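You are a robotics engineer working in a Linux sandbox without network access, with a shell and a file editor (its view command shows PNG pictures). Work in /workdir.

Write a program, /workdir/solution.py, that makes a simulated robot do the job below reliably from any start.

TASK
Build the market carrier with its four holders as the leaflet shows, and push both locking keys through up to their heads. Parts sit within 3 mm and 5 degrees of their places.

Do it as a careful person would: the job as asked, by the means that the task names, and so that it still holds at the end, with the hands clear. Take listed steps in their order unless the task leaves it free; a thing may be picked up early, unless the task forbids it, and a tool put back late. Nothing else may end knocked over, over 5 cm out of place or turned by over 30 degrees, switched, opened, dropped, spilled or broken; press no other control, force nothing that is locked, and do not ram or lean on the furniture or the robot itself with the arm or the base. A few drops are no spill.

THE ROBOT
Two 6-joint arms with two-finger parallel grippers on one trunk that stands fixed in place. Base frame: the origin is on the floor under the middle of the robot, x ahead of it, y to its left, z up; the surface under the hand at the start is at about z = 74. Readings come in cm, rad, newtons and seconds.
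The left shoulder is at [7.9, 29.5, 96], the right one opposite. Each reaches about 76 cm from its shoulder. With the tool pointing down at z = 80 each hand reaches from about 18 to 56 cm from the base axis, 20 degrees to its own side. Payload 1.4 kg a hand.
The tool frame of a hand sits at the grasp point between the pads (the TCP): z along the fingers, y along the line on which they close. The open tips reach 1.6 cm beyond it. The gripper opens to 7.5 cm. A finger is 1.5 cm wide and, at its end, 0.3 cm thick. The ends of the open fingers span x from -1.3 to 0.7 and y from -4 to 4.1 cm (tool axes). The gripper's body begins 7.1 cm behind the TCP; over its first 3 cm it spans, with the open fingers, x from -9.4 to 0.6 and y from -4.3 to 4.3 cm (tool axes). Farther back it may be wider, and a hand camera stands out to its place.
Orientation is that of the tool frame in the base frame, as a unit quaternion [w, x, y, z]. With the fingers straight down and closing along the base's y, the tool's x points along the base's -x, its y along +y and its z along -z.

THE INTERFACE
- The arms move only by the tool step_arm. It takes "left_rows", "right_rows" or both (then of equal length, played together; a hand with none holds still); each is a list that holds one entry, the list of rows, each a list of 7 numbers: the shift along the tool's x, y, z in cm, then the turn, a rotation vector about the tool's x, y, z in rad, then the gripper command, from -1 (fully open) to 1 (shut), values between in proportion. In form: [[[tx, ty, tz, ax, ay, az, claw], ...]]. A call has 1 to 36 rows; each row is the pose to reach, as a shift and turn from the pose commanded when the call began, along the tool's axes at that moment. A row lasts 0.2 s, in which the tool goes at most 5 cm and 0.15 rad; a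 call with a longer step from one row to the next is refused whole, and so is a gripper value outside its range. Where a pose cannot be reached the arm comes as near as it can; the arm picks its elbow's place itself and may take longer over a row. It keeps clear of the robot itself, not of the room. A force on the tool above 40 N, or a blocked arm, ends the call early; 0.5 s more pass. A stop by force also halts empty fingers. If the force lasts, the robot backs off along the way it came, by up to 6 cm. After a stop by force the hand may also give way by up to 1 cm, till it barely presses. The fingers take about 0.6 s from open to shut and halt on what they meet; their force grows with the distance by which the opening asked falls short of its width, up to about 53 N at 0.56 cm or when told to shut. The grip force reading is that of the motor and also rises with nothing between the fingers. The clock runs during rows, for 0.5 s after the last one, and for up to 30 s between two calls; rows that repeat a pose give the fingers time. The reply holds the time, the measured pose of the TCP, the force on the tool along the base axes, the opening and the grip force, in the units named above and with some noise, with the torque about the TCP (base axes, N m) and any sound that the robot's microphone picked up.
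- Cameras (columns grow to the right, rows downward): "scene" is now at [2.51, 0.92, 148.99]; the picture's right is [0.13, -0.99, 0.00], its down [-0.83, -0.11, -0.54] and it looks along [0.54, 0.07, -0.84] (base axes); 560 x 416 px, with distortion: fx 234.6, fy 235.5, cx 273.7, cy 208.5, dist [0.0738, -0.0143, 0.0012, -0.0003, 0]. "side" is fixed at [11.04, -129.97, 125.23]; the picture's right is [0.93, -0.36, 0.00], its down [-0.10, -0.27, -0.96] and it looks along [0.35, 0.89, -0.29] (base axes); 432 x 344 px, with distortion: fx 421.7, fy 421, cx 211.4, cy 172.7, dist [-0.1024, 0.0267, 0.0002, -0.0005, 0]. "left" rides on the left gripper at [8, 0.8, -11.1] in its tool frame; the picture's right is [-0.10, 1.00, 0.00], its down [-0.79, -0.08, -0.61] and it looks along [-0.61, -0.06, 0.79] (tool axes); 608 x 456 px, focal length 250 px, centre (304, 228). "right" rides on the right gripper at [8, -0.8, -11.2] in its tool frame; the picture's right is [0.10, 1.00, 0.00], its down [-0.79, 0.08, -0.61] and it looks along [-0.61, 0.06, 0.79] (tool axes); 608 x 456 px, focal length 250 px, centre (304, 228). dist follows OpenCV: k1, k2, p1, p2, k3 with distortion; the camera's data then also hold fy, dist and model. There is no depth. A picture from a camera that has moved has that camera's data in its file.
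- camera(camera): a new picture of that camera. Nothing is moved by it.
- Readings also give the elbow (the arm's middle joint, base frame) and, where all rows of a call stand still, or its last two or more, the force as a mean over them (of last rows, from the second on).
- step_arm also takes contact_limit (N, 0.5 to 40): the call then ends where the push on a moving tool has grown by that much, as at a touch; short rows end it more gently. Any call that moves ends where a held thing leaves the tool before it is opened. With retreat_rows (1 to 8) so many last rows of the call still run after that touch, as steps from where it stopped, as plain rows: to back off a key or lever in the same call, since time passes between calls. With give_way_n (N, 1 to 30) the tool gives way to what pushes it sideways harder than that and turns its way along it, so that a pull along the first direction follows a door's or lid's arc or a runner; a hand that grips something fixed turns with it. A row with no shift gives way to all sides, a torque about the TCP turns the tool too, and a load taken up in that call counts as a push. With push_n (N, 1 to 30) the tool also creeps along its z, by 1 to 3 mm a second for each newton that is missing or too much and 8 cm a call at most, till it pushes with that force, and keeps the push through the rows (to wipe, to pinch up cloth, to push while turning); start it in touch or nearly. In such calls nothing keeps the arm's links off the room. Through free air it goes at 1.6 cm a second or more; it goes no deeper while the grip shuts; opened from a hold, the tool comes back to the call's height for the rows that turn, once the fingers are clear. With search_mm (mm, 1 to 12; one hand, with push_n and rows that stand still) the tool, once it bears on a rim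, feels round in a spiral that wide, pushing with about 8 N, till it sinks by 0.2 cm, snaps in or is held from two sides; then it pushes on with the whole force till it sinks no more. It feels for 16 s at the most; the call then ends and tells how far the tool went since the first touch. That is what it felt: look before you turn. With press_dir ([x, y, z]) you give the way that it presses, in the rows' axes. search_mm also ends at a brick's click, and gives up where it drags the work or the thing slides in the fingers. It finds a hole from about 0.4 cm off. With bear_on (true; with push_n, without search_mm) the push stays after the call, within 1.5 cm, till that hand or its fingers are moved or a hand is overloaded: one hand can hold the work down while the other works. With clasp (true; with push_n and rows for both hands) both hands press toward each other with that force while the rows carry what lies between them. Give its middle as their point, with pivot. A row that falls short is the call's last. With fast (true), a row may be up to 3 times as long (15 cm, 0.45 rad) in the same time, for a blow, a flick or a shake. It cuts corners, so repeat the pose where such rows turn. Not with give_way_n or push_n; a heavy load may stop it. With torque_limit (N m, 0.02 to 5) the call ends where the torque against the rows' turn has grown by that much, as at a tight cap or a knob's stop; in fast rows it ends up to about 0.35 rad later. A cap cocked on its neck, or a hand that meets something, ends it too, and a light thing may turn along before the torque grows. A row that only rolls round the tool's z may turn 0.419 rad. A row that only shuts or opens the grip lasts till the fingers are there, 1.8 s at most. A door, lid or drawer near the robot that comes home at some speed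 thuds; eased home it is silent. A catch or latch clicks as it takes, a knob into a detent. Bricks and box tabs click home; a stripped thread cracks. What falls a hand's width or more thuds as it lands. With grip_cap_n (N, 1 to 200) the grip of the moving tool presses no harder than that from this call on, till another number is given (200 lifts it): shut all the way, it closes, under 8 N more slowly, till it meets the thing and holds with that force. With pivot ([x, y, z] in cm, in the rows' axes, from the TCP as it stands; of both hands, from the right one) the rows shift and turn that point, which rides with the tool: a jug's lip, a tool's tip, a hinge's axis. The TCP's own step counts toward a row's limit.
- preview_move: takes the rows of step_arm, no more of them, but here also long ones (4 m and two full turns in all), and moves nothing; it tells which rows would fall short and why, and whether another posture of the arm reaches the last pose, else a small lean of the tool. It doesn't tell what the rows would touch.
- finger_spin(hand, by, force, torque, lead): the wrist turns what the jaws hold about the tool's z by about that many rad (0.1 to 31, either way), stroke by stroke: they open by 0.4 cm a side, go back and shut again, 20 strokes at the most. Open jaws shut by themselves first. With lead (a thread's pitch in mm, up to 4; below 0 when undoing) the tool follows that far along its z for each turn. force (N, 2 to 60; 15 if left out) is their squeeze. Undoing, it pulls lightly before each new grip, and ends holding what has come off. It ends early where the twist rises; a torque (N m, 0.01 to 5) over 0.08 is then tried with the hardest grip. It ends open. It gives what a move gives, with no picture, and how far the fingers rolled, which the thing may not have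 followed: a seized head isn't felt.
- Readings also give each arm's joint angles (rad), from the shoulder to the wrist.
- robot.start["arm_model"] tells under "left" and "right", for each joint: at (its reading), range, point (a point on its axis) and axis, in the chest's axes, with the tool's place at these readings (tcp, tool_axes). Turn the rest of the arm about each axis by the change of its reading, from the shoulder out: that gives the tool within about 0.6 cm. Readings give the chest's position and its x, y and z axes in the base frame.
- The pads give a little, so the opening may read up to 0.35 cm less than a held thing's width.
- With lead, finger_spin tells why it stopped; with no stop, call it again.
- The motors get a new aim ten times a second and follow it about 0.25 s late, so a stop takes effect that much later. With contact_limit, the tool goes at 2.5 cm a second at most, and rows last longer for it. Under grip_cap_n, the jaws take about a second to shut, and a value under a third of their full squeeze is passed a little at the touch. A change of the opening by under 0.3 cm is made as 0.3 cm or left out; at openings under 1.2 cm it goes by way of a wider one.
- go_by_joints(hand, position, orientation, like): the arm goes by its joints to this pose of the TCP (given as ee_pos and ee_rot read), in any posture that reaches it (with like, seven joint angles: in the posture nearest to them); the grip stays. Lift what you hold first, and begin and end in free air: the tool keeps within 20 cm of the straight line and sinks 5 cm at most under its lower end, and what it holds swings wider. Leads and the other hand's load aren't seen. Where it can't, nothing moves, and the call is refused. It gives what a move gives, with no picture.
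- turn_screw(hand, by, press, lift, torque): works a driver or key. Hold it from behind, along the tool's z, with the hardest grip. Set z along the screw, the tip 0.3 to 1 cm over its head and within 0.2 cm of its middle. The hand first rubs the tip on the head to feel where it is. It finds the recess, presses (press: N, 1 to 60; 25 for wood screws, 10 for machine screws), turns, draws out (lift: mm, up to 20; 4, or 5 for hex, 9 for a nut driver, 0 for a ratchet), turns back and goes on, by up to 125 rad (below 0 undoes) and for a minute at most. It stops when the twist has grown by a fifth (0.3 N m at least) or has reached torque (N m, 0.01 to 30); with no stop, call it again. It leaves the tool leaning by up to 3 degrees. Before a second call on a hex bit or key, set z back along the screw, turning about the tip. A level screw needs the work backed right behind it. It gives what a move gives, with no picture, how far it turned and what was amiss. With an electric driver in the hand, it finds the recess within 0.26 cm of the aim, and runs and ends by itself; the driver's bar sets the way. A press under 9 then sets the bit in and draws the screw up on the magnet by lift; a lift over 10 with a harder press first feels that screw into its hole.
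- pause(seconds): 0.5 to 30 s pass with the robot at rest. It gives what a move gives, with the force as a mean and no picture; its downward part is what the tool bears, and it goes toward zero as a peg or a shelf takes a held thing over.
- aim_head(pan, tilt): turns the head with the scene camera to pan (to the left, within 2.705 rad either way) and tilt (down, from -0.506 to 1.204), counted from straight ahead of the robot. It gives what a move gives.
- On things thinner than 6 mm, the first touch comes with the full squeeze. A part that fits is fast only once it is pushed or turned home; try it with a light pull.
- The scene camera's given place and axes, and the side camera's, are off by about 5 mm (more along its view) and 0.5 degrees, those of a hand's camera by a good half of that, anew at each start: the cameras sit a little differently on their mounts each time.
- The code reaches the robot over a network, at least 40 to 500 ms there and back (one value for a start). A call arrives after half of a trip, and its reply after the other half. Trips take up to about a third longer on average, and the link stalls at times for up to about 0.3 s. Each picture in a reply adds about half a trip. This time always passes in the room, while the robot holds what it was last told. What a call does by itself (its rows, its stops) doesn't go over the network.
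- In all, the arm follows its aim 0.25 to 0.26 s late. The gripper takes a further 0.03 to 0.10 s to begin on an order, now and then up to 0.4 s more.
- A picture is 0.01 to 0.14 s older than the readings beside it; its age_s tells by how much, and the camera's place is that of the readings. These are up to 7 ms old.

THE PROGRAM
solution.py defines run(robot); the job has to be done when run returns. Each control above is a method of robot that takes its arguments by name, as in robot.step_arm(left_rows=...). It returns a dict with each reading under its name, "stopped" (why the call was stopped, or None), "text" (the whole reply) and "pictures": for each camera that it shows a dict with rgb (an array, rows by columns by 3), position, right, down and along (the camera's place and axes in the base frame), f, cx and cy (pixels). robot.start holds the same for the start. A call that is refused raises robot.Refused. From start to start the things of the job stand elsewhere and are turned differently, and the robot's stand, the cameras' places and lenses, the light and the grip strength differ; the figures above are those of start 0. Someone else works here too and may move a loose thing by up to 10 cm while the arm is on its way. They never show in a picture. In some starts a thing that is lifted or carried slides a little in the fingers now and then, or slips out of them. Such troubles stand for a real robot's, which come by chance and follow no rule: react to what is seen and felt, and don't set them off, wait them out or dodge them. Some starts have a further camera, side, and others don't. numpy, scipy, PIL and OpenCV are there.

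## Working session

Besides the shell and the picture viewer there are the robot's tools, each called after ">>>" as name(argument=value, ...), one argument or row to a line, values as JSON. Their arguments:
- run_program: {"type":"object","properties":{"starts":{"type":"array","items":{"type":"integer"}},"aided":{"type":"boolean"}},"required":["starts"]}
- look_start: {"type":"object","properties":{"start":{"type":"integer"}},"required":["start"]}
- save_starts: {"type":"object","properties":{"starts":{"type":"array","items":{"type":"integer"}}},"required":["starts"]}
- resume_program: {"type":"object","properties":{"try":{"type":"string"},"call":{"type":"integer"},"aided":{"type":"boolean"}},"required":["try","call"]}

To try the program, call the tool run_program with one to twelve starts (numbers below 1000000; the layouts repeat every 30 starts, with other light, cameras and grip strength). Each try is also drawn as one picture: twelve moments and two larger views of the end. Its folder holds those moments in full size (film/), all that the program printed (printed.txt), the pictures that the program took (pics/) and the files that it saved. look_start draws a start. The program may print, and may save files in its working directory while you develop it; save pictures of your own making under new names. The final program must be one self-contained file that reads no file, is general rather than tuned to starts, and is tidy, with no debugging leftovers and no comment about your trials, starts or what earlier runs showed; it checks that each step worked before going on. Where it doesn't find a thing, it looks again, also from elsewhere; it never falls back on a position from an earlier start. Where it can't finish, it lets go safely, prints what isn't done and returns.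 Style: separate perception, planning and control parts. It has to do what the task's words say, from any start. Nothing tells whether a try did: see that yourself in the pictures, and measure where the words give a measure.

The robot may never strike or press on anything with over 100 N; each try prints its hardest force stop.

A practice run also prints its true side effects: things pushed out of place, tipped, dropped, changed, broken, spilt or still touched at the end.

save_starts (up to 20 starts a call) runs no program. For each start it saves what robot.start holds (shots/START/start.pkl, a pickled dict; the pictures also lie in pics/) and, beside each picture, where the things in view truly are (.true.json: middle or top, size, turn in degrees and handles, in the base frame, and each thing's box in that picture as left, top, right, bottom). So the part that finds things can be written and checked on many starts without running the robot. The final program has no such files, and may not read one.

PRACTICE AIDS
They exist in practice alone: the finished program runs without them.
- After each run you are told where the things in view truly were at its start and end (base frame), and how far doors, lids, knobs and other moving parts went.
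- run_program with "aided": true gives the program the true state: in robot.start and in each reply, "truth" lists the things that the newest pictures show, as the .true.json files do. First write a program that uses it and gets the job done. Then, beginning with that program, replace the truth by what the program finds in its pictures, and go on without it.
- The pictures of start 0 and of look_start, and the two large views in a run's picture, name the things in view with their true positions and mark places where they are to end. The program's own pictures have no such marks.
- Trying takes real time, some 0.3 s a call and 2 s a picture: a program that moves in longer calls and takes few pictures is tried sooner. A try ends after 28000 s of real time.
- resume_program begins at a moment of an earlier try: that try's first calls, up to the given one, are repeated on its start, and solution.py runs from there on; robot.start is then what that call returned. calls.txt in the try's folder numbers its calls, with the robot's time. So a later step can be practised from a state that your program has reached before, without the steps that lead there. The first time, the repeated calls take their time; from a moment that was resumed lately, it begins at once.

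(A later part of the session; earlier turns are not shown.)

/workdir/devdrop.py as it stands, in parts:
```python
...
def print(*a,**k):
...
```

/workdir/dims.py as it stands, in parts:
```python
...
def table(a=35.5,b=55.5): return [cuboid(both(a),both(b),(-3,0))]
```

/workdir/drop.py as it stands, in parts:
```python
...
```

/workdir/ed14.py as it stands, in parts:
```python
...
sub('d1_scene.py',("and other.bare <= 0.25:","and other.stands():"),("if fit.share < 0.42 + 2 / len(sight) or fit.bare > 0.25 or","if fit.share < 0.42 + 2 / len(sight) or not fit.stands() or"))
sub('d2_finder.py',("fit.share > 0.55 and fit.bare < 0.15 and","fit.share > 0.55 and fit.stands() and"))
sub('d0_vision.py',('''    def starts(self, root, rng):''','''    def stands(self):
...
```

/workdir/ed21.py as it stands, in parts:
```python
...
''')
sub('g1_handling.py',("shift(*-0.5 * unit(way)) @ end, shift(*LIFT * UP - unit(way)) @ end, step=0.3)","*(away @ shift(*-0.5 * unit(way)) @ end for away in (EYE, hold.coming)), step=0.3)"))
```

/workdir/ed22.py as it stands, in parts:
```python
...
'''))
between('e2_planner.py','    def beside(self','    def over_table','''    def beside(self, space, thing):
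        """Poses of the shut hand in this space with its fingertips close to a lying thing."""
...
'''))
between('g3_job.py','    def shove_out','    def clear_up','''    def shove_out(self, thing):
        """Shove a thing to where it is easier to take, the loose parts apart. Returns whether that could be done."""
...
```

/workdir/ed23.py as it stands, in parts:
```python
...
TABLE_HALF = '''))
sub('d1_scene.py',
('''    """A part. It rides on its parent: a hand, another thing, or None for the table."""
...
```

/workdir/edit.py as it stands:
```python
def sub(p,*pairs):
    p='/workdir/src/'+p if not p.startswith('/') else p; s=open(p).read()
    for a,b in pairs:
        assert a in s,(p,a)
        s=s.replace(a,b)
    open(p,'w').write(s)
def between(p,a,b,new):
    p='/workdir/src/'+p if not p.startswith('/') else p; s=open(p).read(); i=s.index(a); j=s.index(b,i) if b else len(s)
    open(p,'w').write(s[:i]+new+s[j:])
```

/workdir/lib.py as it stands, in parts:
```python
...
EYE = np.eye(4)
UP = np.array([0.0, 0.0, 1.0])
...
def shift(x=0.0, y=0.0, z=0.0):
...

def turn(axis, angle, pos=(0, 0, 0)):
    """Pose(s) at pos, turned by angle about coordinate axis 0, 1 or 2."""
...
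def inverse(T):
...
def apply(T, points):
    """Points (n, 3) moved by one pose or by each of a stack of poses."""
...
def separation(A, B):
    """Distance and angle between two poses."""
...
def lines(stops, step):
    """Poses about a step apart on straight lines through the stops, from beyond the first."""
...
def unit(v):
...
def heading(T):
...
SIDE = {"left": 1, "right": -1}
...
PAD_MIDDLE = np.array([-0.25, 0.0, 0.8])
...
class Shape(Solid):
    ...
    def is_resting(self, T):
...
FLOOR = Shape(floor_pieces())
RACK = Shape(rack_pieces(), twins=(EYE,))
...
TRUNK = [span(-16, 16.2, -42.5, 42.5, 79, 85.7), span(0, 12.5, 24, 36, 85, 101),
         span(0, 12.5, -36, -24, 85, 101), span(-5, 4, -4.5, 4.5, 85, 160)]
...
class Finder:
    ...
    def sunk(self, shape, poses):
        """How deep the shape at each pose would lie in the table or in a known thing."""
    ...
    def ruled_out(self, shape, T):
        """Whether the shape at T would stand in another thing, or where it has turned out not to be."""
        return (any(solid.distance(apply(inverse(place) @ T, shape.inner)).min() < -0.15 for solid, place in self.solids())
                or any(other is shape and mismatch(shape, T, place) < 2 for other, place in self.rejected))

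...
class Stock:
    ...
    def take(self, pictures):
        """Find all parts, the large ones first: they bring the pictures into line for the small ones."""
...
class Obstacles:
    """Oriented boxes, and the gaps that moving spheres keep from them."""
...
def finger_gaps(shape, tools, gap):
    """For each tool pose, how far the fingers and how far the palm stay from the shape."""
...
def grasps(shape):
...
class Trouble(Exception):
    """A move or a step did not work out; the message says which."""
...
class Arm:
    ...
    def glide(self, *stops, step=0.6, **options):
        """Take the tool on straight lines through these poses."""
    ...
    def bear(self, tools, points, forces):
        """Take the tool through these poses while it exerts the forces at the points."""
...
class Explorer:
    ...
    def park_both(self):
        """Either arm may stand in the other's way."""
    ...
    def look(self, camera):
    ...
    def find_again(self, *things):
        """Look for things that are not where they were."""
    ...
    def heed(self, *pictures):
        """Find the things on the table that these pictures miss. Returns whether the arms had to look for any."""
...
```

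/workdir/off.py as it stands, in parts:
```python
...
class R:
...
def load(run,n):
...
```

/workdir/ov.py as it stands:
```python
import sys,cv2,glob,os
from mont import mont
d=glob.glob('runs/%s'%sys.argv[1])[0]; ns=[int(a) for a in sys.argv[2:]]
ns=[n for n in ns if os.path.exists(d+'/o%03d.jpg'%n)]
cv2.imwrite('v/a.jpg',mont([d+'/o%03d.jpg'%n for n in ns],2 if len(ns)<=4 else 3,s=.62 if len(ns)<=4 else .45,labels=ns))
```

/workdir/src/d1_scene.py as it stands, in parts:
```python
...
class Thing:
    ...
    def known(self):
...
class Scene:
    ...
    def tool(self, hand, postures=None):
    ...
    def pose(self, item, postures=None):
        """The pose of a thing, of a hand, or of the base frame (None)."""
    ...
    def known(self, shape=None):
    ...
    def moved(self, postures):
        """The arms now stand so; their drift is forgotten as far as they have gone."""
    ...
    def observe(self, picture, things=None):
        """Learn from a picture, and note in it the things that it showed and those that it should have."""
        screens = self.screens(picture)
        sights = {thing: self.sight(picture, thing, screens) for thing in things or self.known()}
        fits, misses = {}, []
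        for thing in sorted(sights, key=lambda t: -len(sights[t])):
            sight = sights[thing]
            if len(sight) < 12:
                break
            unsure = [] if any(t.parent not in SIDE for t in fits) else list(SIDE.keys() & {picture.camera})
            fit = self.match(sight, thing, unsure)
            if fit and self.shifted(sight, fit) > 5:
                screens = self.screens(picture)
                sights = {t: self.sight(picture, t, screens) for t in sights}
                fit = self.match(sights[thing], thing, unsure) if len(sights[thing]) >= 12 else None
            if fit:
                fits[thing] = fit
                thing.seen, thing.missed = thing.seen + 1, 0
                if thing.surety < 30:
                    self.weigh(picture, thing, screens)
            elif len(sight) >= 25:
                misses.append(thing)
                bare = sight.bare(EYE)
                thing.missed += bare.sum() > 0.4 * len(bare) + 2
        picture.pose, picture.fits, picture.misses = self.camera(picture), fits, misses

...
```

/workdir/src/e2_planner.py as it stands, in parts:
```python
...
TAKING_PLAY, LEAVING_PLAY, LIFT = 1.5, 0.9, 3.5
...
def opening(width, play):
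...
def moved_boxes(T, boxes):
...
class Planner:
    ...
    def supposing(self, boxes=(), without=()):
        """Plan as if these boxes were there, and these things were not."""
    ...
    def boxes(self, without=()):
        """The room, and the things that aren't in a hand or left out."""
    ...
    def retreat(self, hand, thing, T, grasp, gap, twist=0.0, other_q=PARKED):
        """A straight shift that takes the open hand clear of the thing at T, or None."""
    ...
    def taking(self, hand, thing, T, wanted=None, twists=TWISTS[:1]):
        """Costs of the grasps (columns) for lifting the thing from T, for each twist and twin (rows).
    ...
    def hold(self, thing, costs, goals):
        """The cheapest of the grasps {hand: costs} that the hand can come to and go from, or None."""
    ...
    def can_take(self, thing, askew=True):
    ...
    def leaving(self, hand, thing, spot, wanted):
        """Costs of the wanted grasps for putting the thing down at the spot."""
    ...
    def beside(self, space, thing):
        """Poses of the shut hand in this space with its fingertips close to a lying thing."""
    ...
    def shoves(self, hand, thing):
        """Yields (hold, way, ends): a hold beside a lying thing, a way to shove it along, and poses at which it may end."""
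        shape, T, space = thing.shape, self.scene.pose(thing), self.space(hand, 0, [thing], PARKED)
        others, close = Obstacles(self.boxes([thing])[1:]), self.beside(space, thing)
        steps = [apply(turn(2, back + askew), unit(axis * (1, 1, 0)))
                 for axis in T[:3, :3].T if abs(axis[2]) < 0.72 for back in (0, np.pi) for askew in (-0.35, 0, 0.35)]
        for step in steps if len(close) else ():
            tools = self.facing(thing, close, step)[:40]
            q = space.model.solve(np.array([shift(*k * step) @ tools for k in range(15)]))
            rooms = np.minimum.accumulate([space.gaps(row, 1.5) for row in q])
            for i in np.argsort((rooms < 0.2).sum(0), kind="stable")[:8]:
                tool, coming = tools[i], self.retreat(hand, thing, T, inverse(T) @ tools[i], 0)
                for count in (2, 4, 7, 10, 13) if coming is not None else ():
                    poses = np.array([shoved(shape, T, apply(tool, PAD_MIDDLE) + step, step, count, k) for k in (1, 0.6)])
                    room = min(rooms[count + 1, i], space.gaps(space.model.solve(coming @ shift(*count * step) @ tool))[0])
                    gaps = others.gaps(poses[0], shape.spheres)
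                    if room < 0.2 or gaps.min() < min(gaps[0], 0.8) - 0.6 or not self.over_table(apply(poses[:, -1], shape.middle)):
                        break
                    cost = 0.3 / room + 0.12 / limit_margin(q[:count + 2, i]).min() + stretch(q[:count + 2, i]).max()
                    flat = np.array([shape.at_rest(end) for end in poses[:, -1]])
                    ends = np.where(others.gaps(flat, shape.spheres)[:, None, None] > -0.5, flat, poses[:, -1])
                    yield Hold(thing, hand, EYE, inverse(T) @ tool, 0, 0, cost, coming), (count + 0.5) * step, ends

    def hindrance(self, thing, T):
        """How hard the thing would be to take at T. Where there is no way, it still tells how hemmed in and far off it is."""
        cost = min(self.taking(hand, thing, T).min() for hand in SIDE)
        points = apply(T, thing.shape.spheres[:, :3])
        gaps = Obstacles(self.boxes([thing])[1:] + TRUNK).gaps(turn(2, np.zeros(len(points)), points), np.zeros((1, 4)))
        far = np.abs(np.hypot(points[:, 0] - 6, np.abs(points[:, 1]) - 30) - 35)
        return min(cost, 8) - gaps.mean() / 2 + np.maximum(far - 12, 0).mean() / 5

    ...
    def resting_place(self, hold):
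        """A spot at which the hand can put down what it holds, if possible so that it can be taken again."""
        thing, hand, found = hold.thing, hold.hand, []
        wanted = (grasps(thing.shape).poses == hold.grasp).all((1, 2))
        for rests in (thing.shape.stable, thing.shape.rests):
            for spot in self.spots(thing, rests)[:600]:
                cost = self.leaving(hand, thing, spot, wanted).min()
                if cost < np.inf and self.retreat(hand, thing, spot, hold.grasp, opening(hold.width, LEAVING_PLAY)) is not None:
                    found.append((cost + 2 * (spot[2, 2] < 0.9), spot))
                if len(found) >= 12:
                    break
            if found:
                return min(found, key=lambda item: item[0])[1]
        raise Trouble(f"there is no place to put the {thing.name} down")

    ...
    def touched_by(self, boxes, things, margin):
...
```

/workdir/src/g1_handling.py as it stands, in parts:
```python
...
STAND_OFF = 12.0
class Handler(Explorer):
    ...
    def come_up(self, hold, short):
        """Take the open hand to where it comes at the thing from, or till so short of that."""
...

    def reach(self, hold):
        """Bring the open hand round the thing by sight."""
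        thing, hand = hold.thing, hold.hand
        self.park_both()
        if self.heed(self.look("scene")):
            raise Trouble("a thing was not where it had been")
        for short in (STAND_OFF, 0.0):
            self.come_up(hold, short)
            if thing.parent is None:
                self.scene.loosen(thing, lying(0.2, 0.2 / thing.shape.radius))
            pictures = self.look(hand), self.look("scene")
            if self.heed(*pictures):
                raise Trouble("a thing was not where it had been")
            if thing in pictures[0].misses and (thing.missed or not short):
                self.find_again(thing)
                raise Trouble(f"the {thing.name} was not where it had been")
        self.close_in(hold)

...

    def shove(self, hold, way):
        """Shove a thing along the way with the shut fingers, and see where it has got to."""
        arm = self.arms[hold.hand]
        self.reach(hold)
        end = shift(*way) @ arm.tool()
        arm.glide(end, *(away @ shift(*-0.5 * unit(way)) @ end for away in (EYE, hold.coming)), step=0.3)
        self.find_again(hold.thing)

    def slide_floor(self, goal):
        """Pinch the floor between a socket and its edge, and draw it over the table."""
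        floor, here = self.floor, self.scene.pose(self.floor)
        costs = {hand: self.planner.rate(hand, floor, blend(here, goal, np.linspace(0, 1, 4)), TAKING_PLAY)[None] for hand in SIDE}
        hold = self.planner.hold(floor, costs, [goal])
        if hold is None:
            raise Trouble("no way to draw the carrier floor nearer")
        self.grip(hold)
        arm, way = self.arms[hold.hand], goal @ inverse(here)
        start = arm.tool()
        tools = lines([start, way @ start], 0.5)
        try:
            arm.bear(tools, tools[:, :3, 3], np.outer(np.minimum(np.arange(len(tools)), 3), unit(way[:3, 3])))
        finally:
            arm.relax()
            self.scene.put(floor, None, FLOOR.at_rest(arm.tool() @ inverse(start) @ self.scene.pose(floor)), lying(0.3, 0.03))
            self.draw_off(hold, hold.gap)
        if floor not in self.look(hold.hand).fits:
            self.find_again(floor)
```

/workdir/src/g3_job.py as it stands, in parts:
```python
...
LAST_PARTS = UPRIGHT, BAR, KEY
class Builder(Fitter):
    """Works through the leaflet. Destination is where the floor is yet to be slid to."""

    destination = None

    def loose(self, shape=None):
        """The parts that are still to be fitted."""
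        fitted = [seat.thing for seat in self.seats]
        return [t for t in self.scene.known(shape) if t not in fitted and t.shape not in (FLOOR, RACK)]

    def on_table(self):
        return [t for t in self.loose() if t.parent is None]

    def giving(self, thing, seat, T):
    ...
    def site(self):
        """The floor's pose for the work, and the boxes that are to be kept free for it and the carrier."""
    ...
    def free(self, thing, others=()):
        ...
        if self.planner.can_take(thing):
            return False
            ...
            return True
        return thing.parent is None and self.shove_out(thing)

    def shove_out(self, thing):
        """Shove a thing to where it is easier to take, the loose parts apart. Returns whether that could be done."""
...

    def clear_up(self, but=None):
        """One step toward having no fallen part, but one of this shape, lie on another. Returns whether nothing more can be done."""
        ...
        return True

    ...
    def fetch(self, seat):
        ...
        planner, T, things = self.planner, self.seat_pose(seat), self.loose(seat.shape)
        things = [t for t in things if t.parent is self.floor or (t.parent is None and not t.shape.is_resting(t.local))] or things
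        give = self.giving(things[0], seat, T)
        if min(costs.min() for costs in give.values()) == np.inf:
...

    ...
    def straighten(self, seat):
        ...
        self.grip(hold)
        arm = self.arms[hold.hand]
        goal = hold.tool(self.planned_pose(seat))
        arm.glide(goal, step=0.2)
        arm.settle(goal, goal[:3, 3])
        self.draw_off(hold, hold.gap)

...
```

```bash
cd /workdir && cat > ed24.py <<'E'
from edit import sub, between
sub('d1_scene.py',('''                if thing.surety < 30:
''','''                if thing.surety < 30 and thing.parent not in SIDE:
'''))
sub('g1_handling.py',
('''        thing, hand = hold.thing, hold.hand
        self.park_both()
''','''        thing, hand, planned = hold.thing, hold.hand, self.scene.pose(hold.thing)
        self.park_both()
'''),
('''        if self.heed(self.look("scene")):
            raise Trouble("a thing was not where it had been")
        for short in (STAND_OFF, 0.0):
            self.come_up(hold, short)
''','''        self.hold_to_plan(thing, planned, self.look("scene"))
        for short in (STAND_OFF, 0.0):
            self.come_up(hold, short)
'''),
('''            if self.heed(*pictures):
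                raise Trouble("a thing was not where it had been")
            if thing in pictures[0].misses''','''            self.hold_to_plan(thing, planned, *pictures)
            if thing in pictures[0].misses'''),
('''    def reach(self, hold):
''','''    def hold_to_plan(self, thing, T, *pictures):
        """Break off if the pictures show things elsewhere, or this one otherwise than at T."""
        if self.heed(*pictures) or separation(T, self.scene.pose(thing))[1] > 1:
            raise Trouble("a thing was not where it had been")

    def reach(self, hold):
'''),
('''        end = shift(*way) @ arm.tool()
        arm.glide(end, *(away @ shift(*-0.5 * unit(way)) @ end for away in (EYE, hold.coming)), step=0.3)
        self.find_again(hold.thing)
''','''        self.push(hold, shift(*way))
        arm.glide(*(away @ shift(*-0.5 * unit(way)) @ arm.tool() for away in (EYE, hold.coming)), step=0.3)
        self.find_again(hold.thing)
'''),
('''    def shove(self, hold, way):
''','''    def push(self, hold, way):
        """Shift the hand, and the thing with it over the table."""
        arm = self.arms[hold.hand]
        tools = lines([arm.tool(), way @ arm.tool()], 0.4)
        friction = 0.5 * hold.thing.shape.weight
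        arm.bear(tools, tools[:, :3, 3], np.outer(np.minimum(np.arange(len(tools)), friction), unit(way[:3, 3])))

    def shove(self, hold, way):
'''),
('''        arm, way = self.arms[hold.hand], goal @ inverse(here)
        start = arm.tool()
        tools = lines([start, way @ start], 0.5)
        try:
            arm.bear(tools, tools[:, :3, 3], np.outer(np.minimum(np.arange(len(tools)), 3), unit(way[:3, 3])))
''','''        arm = self.arms[hold.hand]
        start = arm.tool()
        try:
            self.push(hold, goal @ inverse(here))
'''))
sub('e2_planner.py',
('''        wanted = (grasps(thing.shape).poses == hold.grasp).all((1, 2))
''','''        wanted, slid = (grasps(thing.shape).poses == hold.grasp).all((1, 2)), inverse(hold.grasp @ thing.local)
'''),
('''                cost = self.leaving(hand, thing, spot, wanted).min()
                if cost < np.inf and self.retreat(hand, thing, spot, hold.grasp, opening(hold.width, LEAVING_PLAY)) is not None:
''','''                cost, gap = self.leaving(hand, thing, spot @ slid, wanted).min(), opening(hold.width, LEAVING_PLAY)
                if cost < np.inf and self.retreat(hand, thing, spot, inverse(thing.local), gap) is not None:
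'''),
('''        others, close = Obstacles(self.boxes([thing])[1:]), self.beside(space, thing)
''','''        others = Obstacles(self.boxes([t for t in self.scene.known() if thing in (t, t.parent)])[1:])
        close = self.beside(space, thing)
'''),
('''    def hindrance(self, thing, T):
        """How hard the thing would be to take at T. Where there is no way, it still tells how hemmed in and far off it is."""
        cost = min(self.taking(hand, thing, T).min() for hand in SIDE)
        points = apply(T, thing.shape.spheres[:, :3])
        gaps = Obstacles(self.boxes([thing])[1:] + TRUNK).gaps(turn(2, np.zeros(len(points)), points), np.zeros((1, 4)))
''','''    def hindrance(self, thing, moved, T):
        """How hard the thing would be to take with the moved one at T. Where there is no way, how hemmed in and far off it is."""
        now, moved.local = moved.local, T
        cost = min(self.taking(hand, thing, thing.local).min() for hand in SIDE)
        points = apply(thing.local, thing.shape.spheres[:, :3])
        gaps = Obstacles(self.boxes([thing])[1:] + TRUNK).gaps(turn(2, np.zeros(len(points)), points), np.zeros((1, 4)))
        moved.local = now
'''))
between('g3_job.py','''        return thing.parent is None and self.shove_out(thing)
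''','''    def clear_up(''','''        return thing.parent is None and any(self.shove_for(thing, moved) for moved in (thing, *self.bases_near(thing)))

    def bases_near(self, thing):
        """The floor, and the rack unless it has been shoved before, where they are right beside the thing."""
        return [base for base in (self.floor, self.stock.rack)[:2 - self.rack_shoved]
                if self.planner.touched_by(moved_boxes(base.local, base.shape.boxes), [thing], 1.5)]

    def shove_for(self, thing, moved):
        """Shove a thing, or a base beside it a little, so that it is easier to take. Returns whether that could be done."""
        planner = self.planner
        shoves = [shove for hand in SIDE for shove in planner.shoves(hand, moved)
                  if moved is thing or np.linalg.norm(shove[1]) < (3 if moved.shape is RACK else 5)]
        with planner.supposing(self.site()[1] if self.destination is not None or thing.shape in LAST_PARTS else (), self.loose()):
            after = np.array([np.mean([planner.hindrance(thing, moved, end) for end in ends]) for _, _, ends in shoves])
            worthwhile = after < max(planner.hindrance(thing, moved, moved.local) - 0.2, 5)
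        if worthwhile.any():
            costs = np.where(worthwhile, 2 * after, np.inf) + [hold.cost for hold, _, _ in shoves]
            self.shove(*shoves[costs.argmin()][:2])
            self.rack_shoved |= moved.shape is RACK
        return worthwhile.any()

''')
sub('g3_job.py',
('''    destination = None

    def loose''','''    destination, rack_shoved = None, False

    def loose'''),
('''        things = [t for t in things if t.parent is self.floor or (t.parent is None and not t.shape.is_resting(t.local))] or things
''','''        things = ([t for t in things if t.parent is self.floor]
                  or [t for t in things if t.parent is None and not t.shape.is_resting(t.local)] or things)
'''))
E
python3 ed24.py && python3 lint.py; cat > q4.py <<'E'
from off import *
import time
x=load(sys.argv[1],int(sys.argv[2])); SH=globals()[sys.argv[3]]
th=[t for t in x.loose(SH) if t.parent is None][int(sys.argv[4]) if sys.argv[4:] else 0]; P=x.planner
t0=time.time(); print('can take',P.can_take(th),apply(th.local,SH.middle).round(1),FLOOR.weight,RACK.weight)
for mv in (th,*x.bases_near(th)):
    S=[s for hand in SIDE for s in P.shoves(hand,mv) if mv is th or np.linalg.norm(s[1])<5]; print(mv.name,len(S),time.time()-t0)
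    with P.supposing([],x.loose()):
        print('now %.1f'%P.hindrance(th,mv,mv.local)); R=[[P.hindrance(th,mv,e) for e in ends] for _,_,ends in S]
    for i in np.argsort([sum(r)+s[0].cost for r,s in zip(R,S)])[:4]:
        h,way,ends=S[i]; print(h.hand,h.tool(mv.local)[:3,3].round(1),way.round(1),np.round(R[i],1),'c%.1f'%h.cost,(ends[0]-mv.local)[:3,3].round(1),'%.0f'%np.degrees(heading(ends[0]@inverse(mv.local))))
print(time.time()-t0)
E
python3 q4.py 032_start32 740 LONG; python3 q4.py 032_start36 496 LONG
```

```text
undefined set() set() unused set() long lines 2
can take False [42.2 -8.5 74.4] 5.846432256000001 8.545625088
long divider 67 3.5938634872436523
now 7.8
right [53.3 -7.9 76. ] [-2.4 -0.7  0. ] [7.8 7.7] c0.8 [-2.  -0.1  0. ] -2
right [53.3 -7.9 76. ] [-4.5  0.2  0. ] [7.7 7.7] c1.0 [-3.9 -0.2 -0. ] 2
right [53.6 -8.9 76. ] [-4.5  0.2  0. ] [7.7 7.7] c1.0 [-4.   0.2 -0. ] 0
right [53.2 -8.5 75.9] [-4.5  0.2  0. ] [7.7 7.7] c1.1 [-3.9 -0.1 -0. ] 2
carrier floor 184 24.732243299484253
now 7.8
right [46.4 -7.1 77.3] [-1.3  4.3  0. ] [7. 7.] c0.5 [-1.4  3.7 -0. ] 1
right [33.5 -6.8 77.2] [1.8 4.1 0. ] [7. 7.] c0.6 [ 1.8  3.6 -0. ] -1
right [46.9 -7.8 77. ] [-1.3  4.3  0. ] [7. 7.] c0.6 [-1.4  3.7 -0. ] 1
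right [30.9 -7.1 77.3] [1.8 4.1 0. ] [7.1 7. ] c0.5 [ 2.2  3.2 -0. ] -3
rack 210 58.2338182926178
now 7.8
right [ 39.4 -10.7  77.8] [-0.  -4.5  0. ] [7.1 7.1] c0.4 [-1.2 -3.7  0. ] -5
right [ 39.4 -10.7  77.8] [-1.5 -4.2  0. ] [7.1 7.1] c0.4 [-1.4 -3.8  0. ] -0
right [ 29.5 -10.2  78.1] [ 1.5 -4.2  0. ] [7.1 7.1] c0.3 [ 1.7 -3.6  0. ] 1
right [ 32.4 -10.2  77.6] [ 1.5 -4.2  0. ] [7.1 7.1] c0.4 [ 0.9 -3.9  0. ] -2
77.96168541908264
can take True [ 47.2 -14.6  78.3] 5.846432256000001 8.545625088
long divider 463 7.996119499206543
now -0.4
right [ 44.2 -20.8  81.3] [-11.7   6.7   0. ] [-1.1 -1.2] c0.5 [-6.3  1.4  0. ] -56
left [ 42.8 -21.5  80.8] [-11.7   6.7   0. ] [-1.1 -1.1] c0.5 [-6.2  0.4  0. ] -52
left [ 47.3 -17.3  81.1] [-11.7   6.7   0. ] [-1.2 -1.1] c0.6 [-8.   5.2  0. ] -53
right [ 45.3 -20.2  81.1] [-11.7   6.7   0. ] [-1.1 -1.2] c0.6 [-6.4  1.9  0. ] -58
carrier floor 192 61.91128420829773
now -0.4
left [ 33.6 -12.2  76.8] [1.6 4.2 0. ] [-0.6 -0.6] c0.4 [2.3 2.9 0. ] -4
left [ 34.3 -12.2  76.8] [1.6 4.2 0. ] [-0.6 -0.6] c0.4 [2.2 3.  0. ] -4
left [33.9 -9.  77.1] [ 4.5 -0.   0. ] [-0.5 -0.5] c0.4 [2.3 1.5 0. ] 8
left [33.9 -9.  77.1] [2.4 0.8 0. ] [-0.5 -0.5] c0.4 [1.4 1.1 0. ] 2
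rack 251 84.9864513874054
now -0.4
right [ 34.9 -14.5  78.1] [-0.1 -4.5  0. ] [-0.6 -0.6] c0.3 [ 1.4 -3.2  0. ] 6
right [ 33.3 -14.5  77.5] [ 1.5 -4.3  0. ] [-0.6 -0.6] c0.4 [ 1.9 -3.4  0. ] 2
right [ 32.7 -14.5  77.5] [ 1.5 -4.3  0. ] [-0.6 -0.6] c0.4 [ 2.  -3.3  0. ] 3
left [ 36.3 -13.5  77.1] [-0.1 -4.5  0. ] [-0.6 -0.6] c0.4 [ 1.1 -3.4  0. ] 5
103.54624366760254
```

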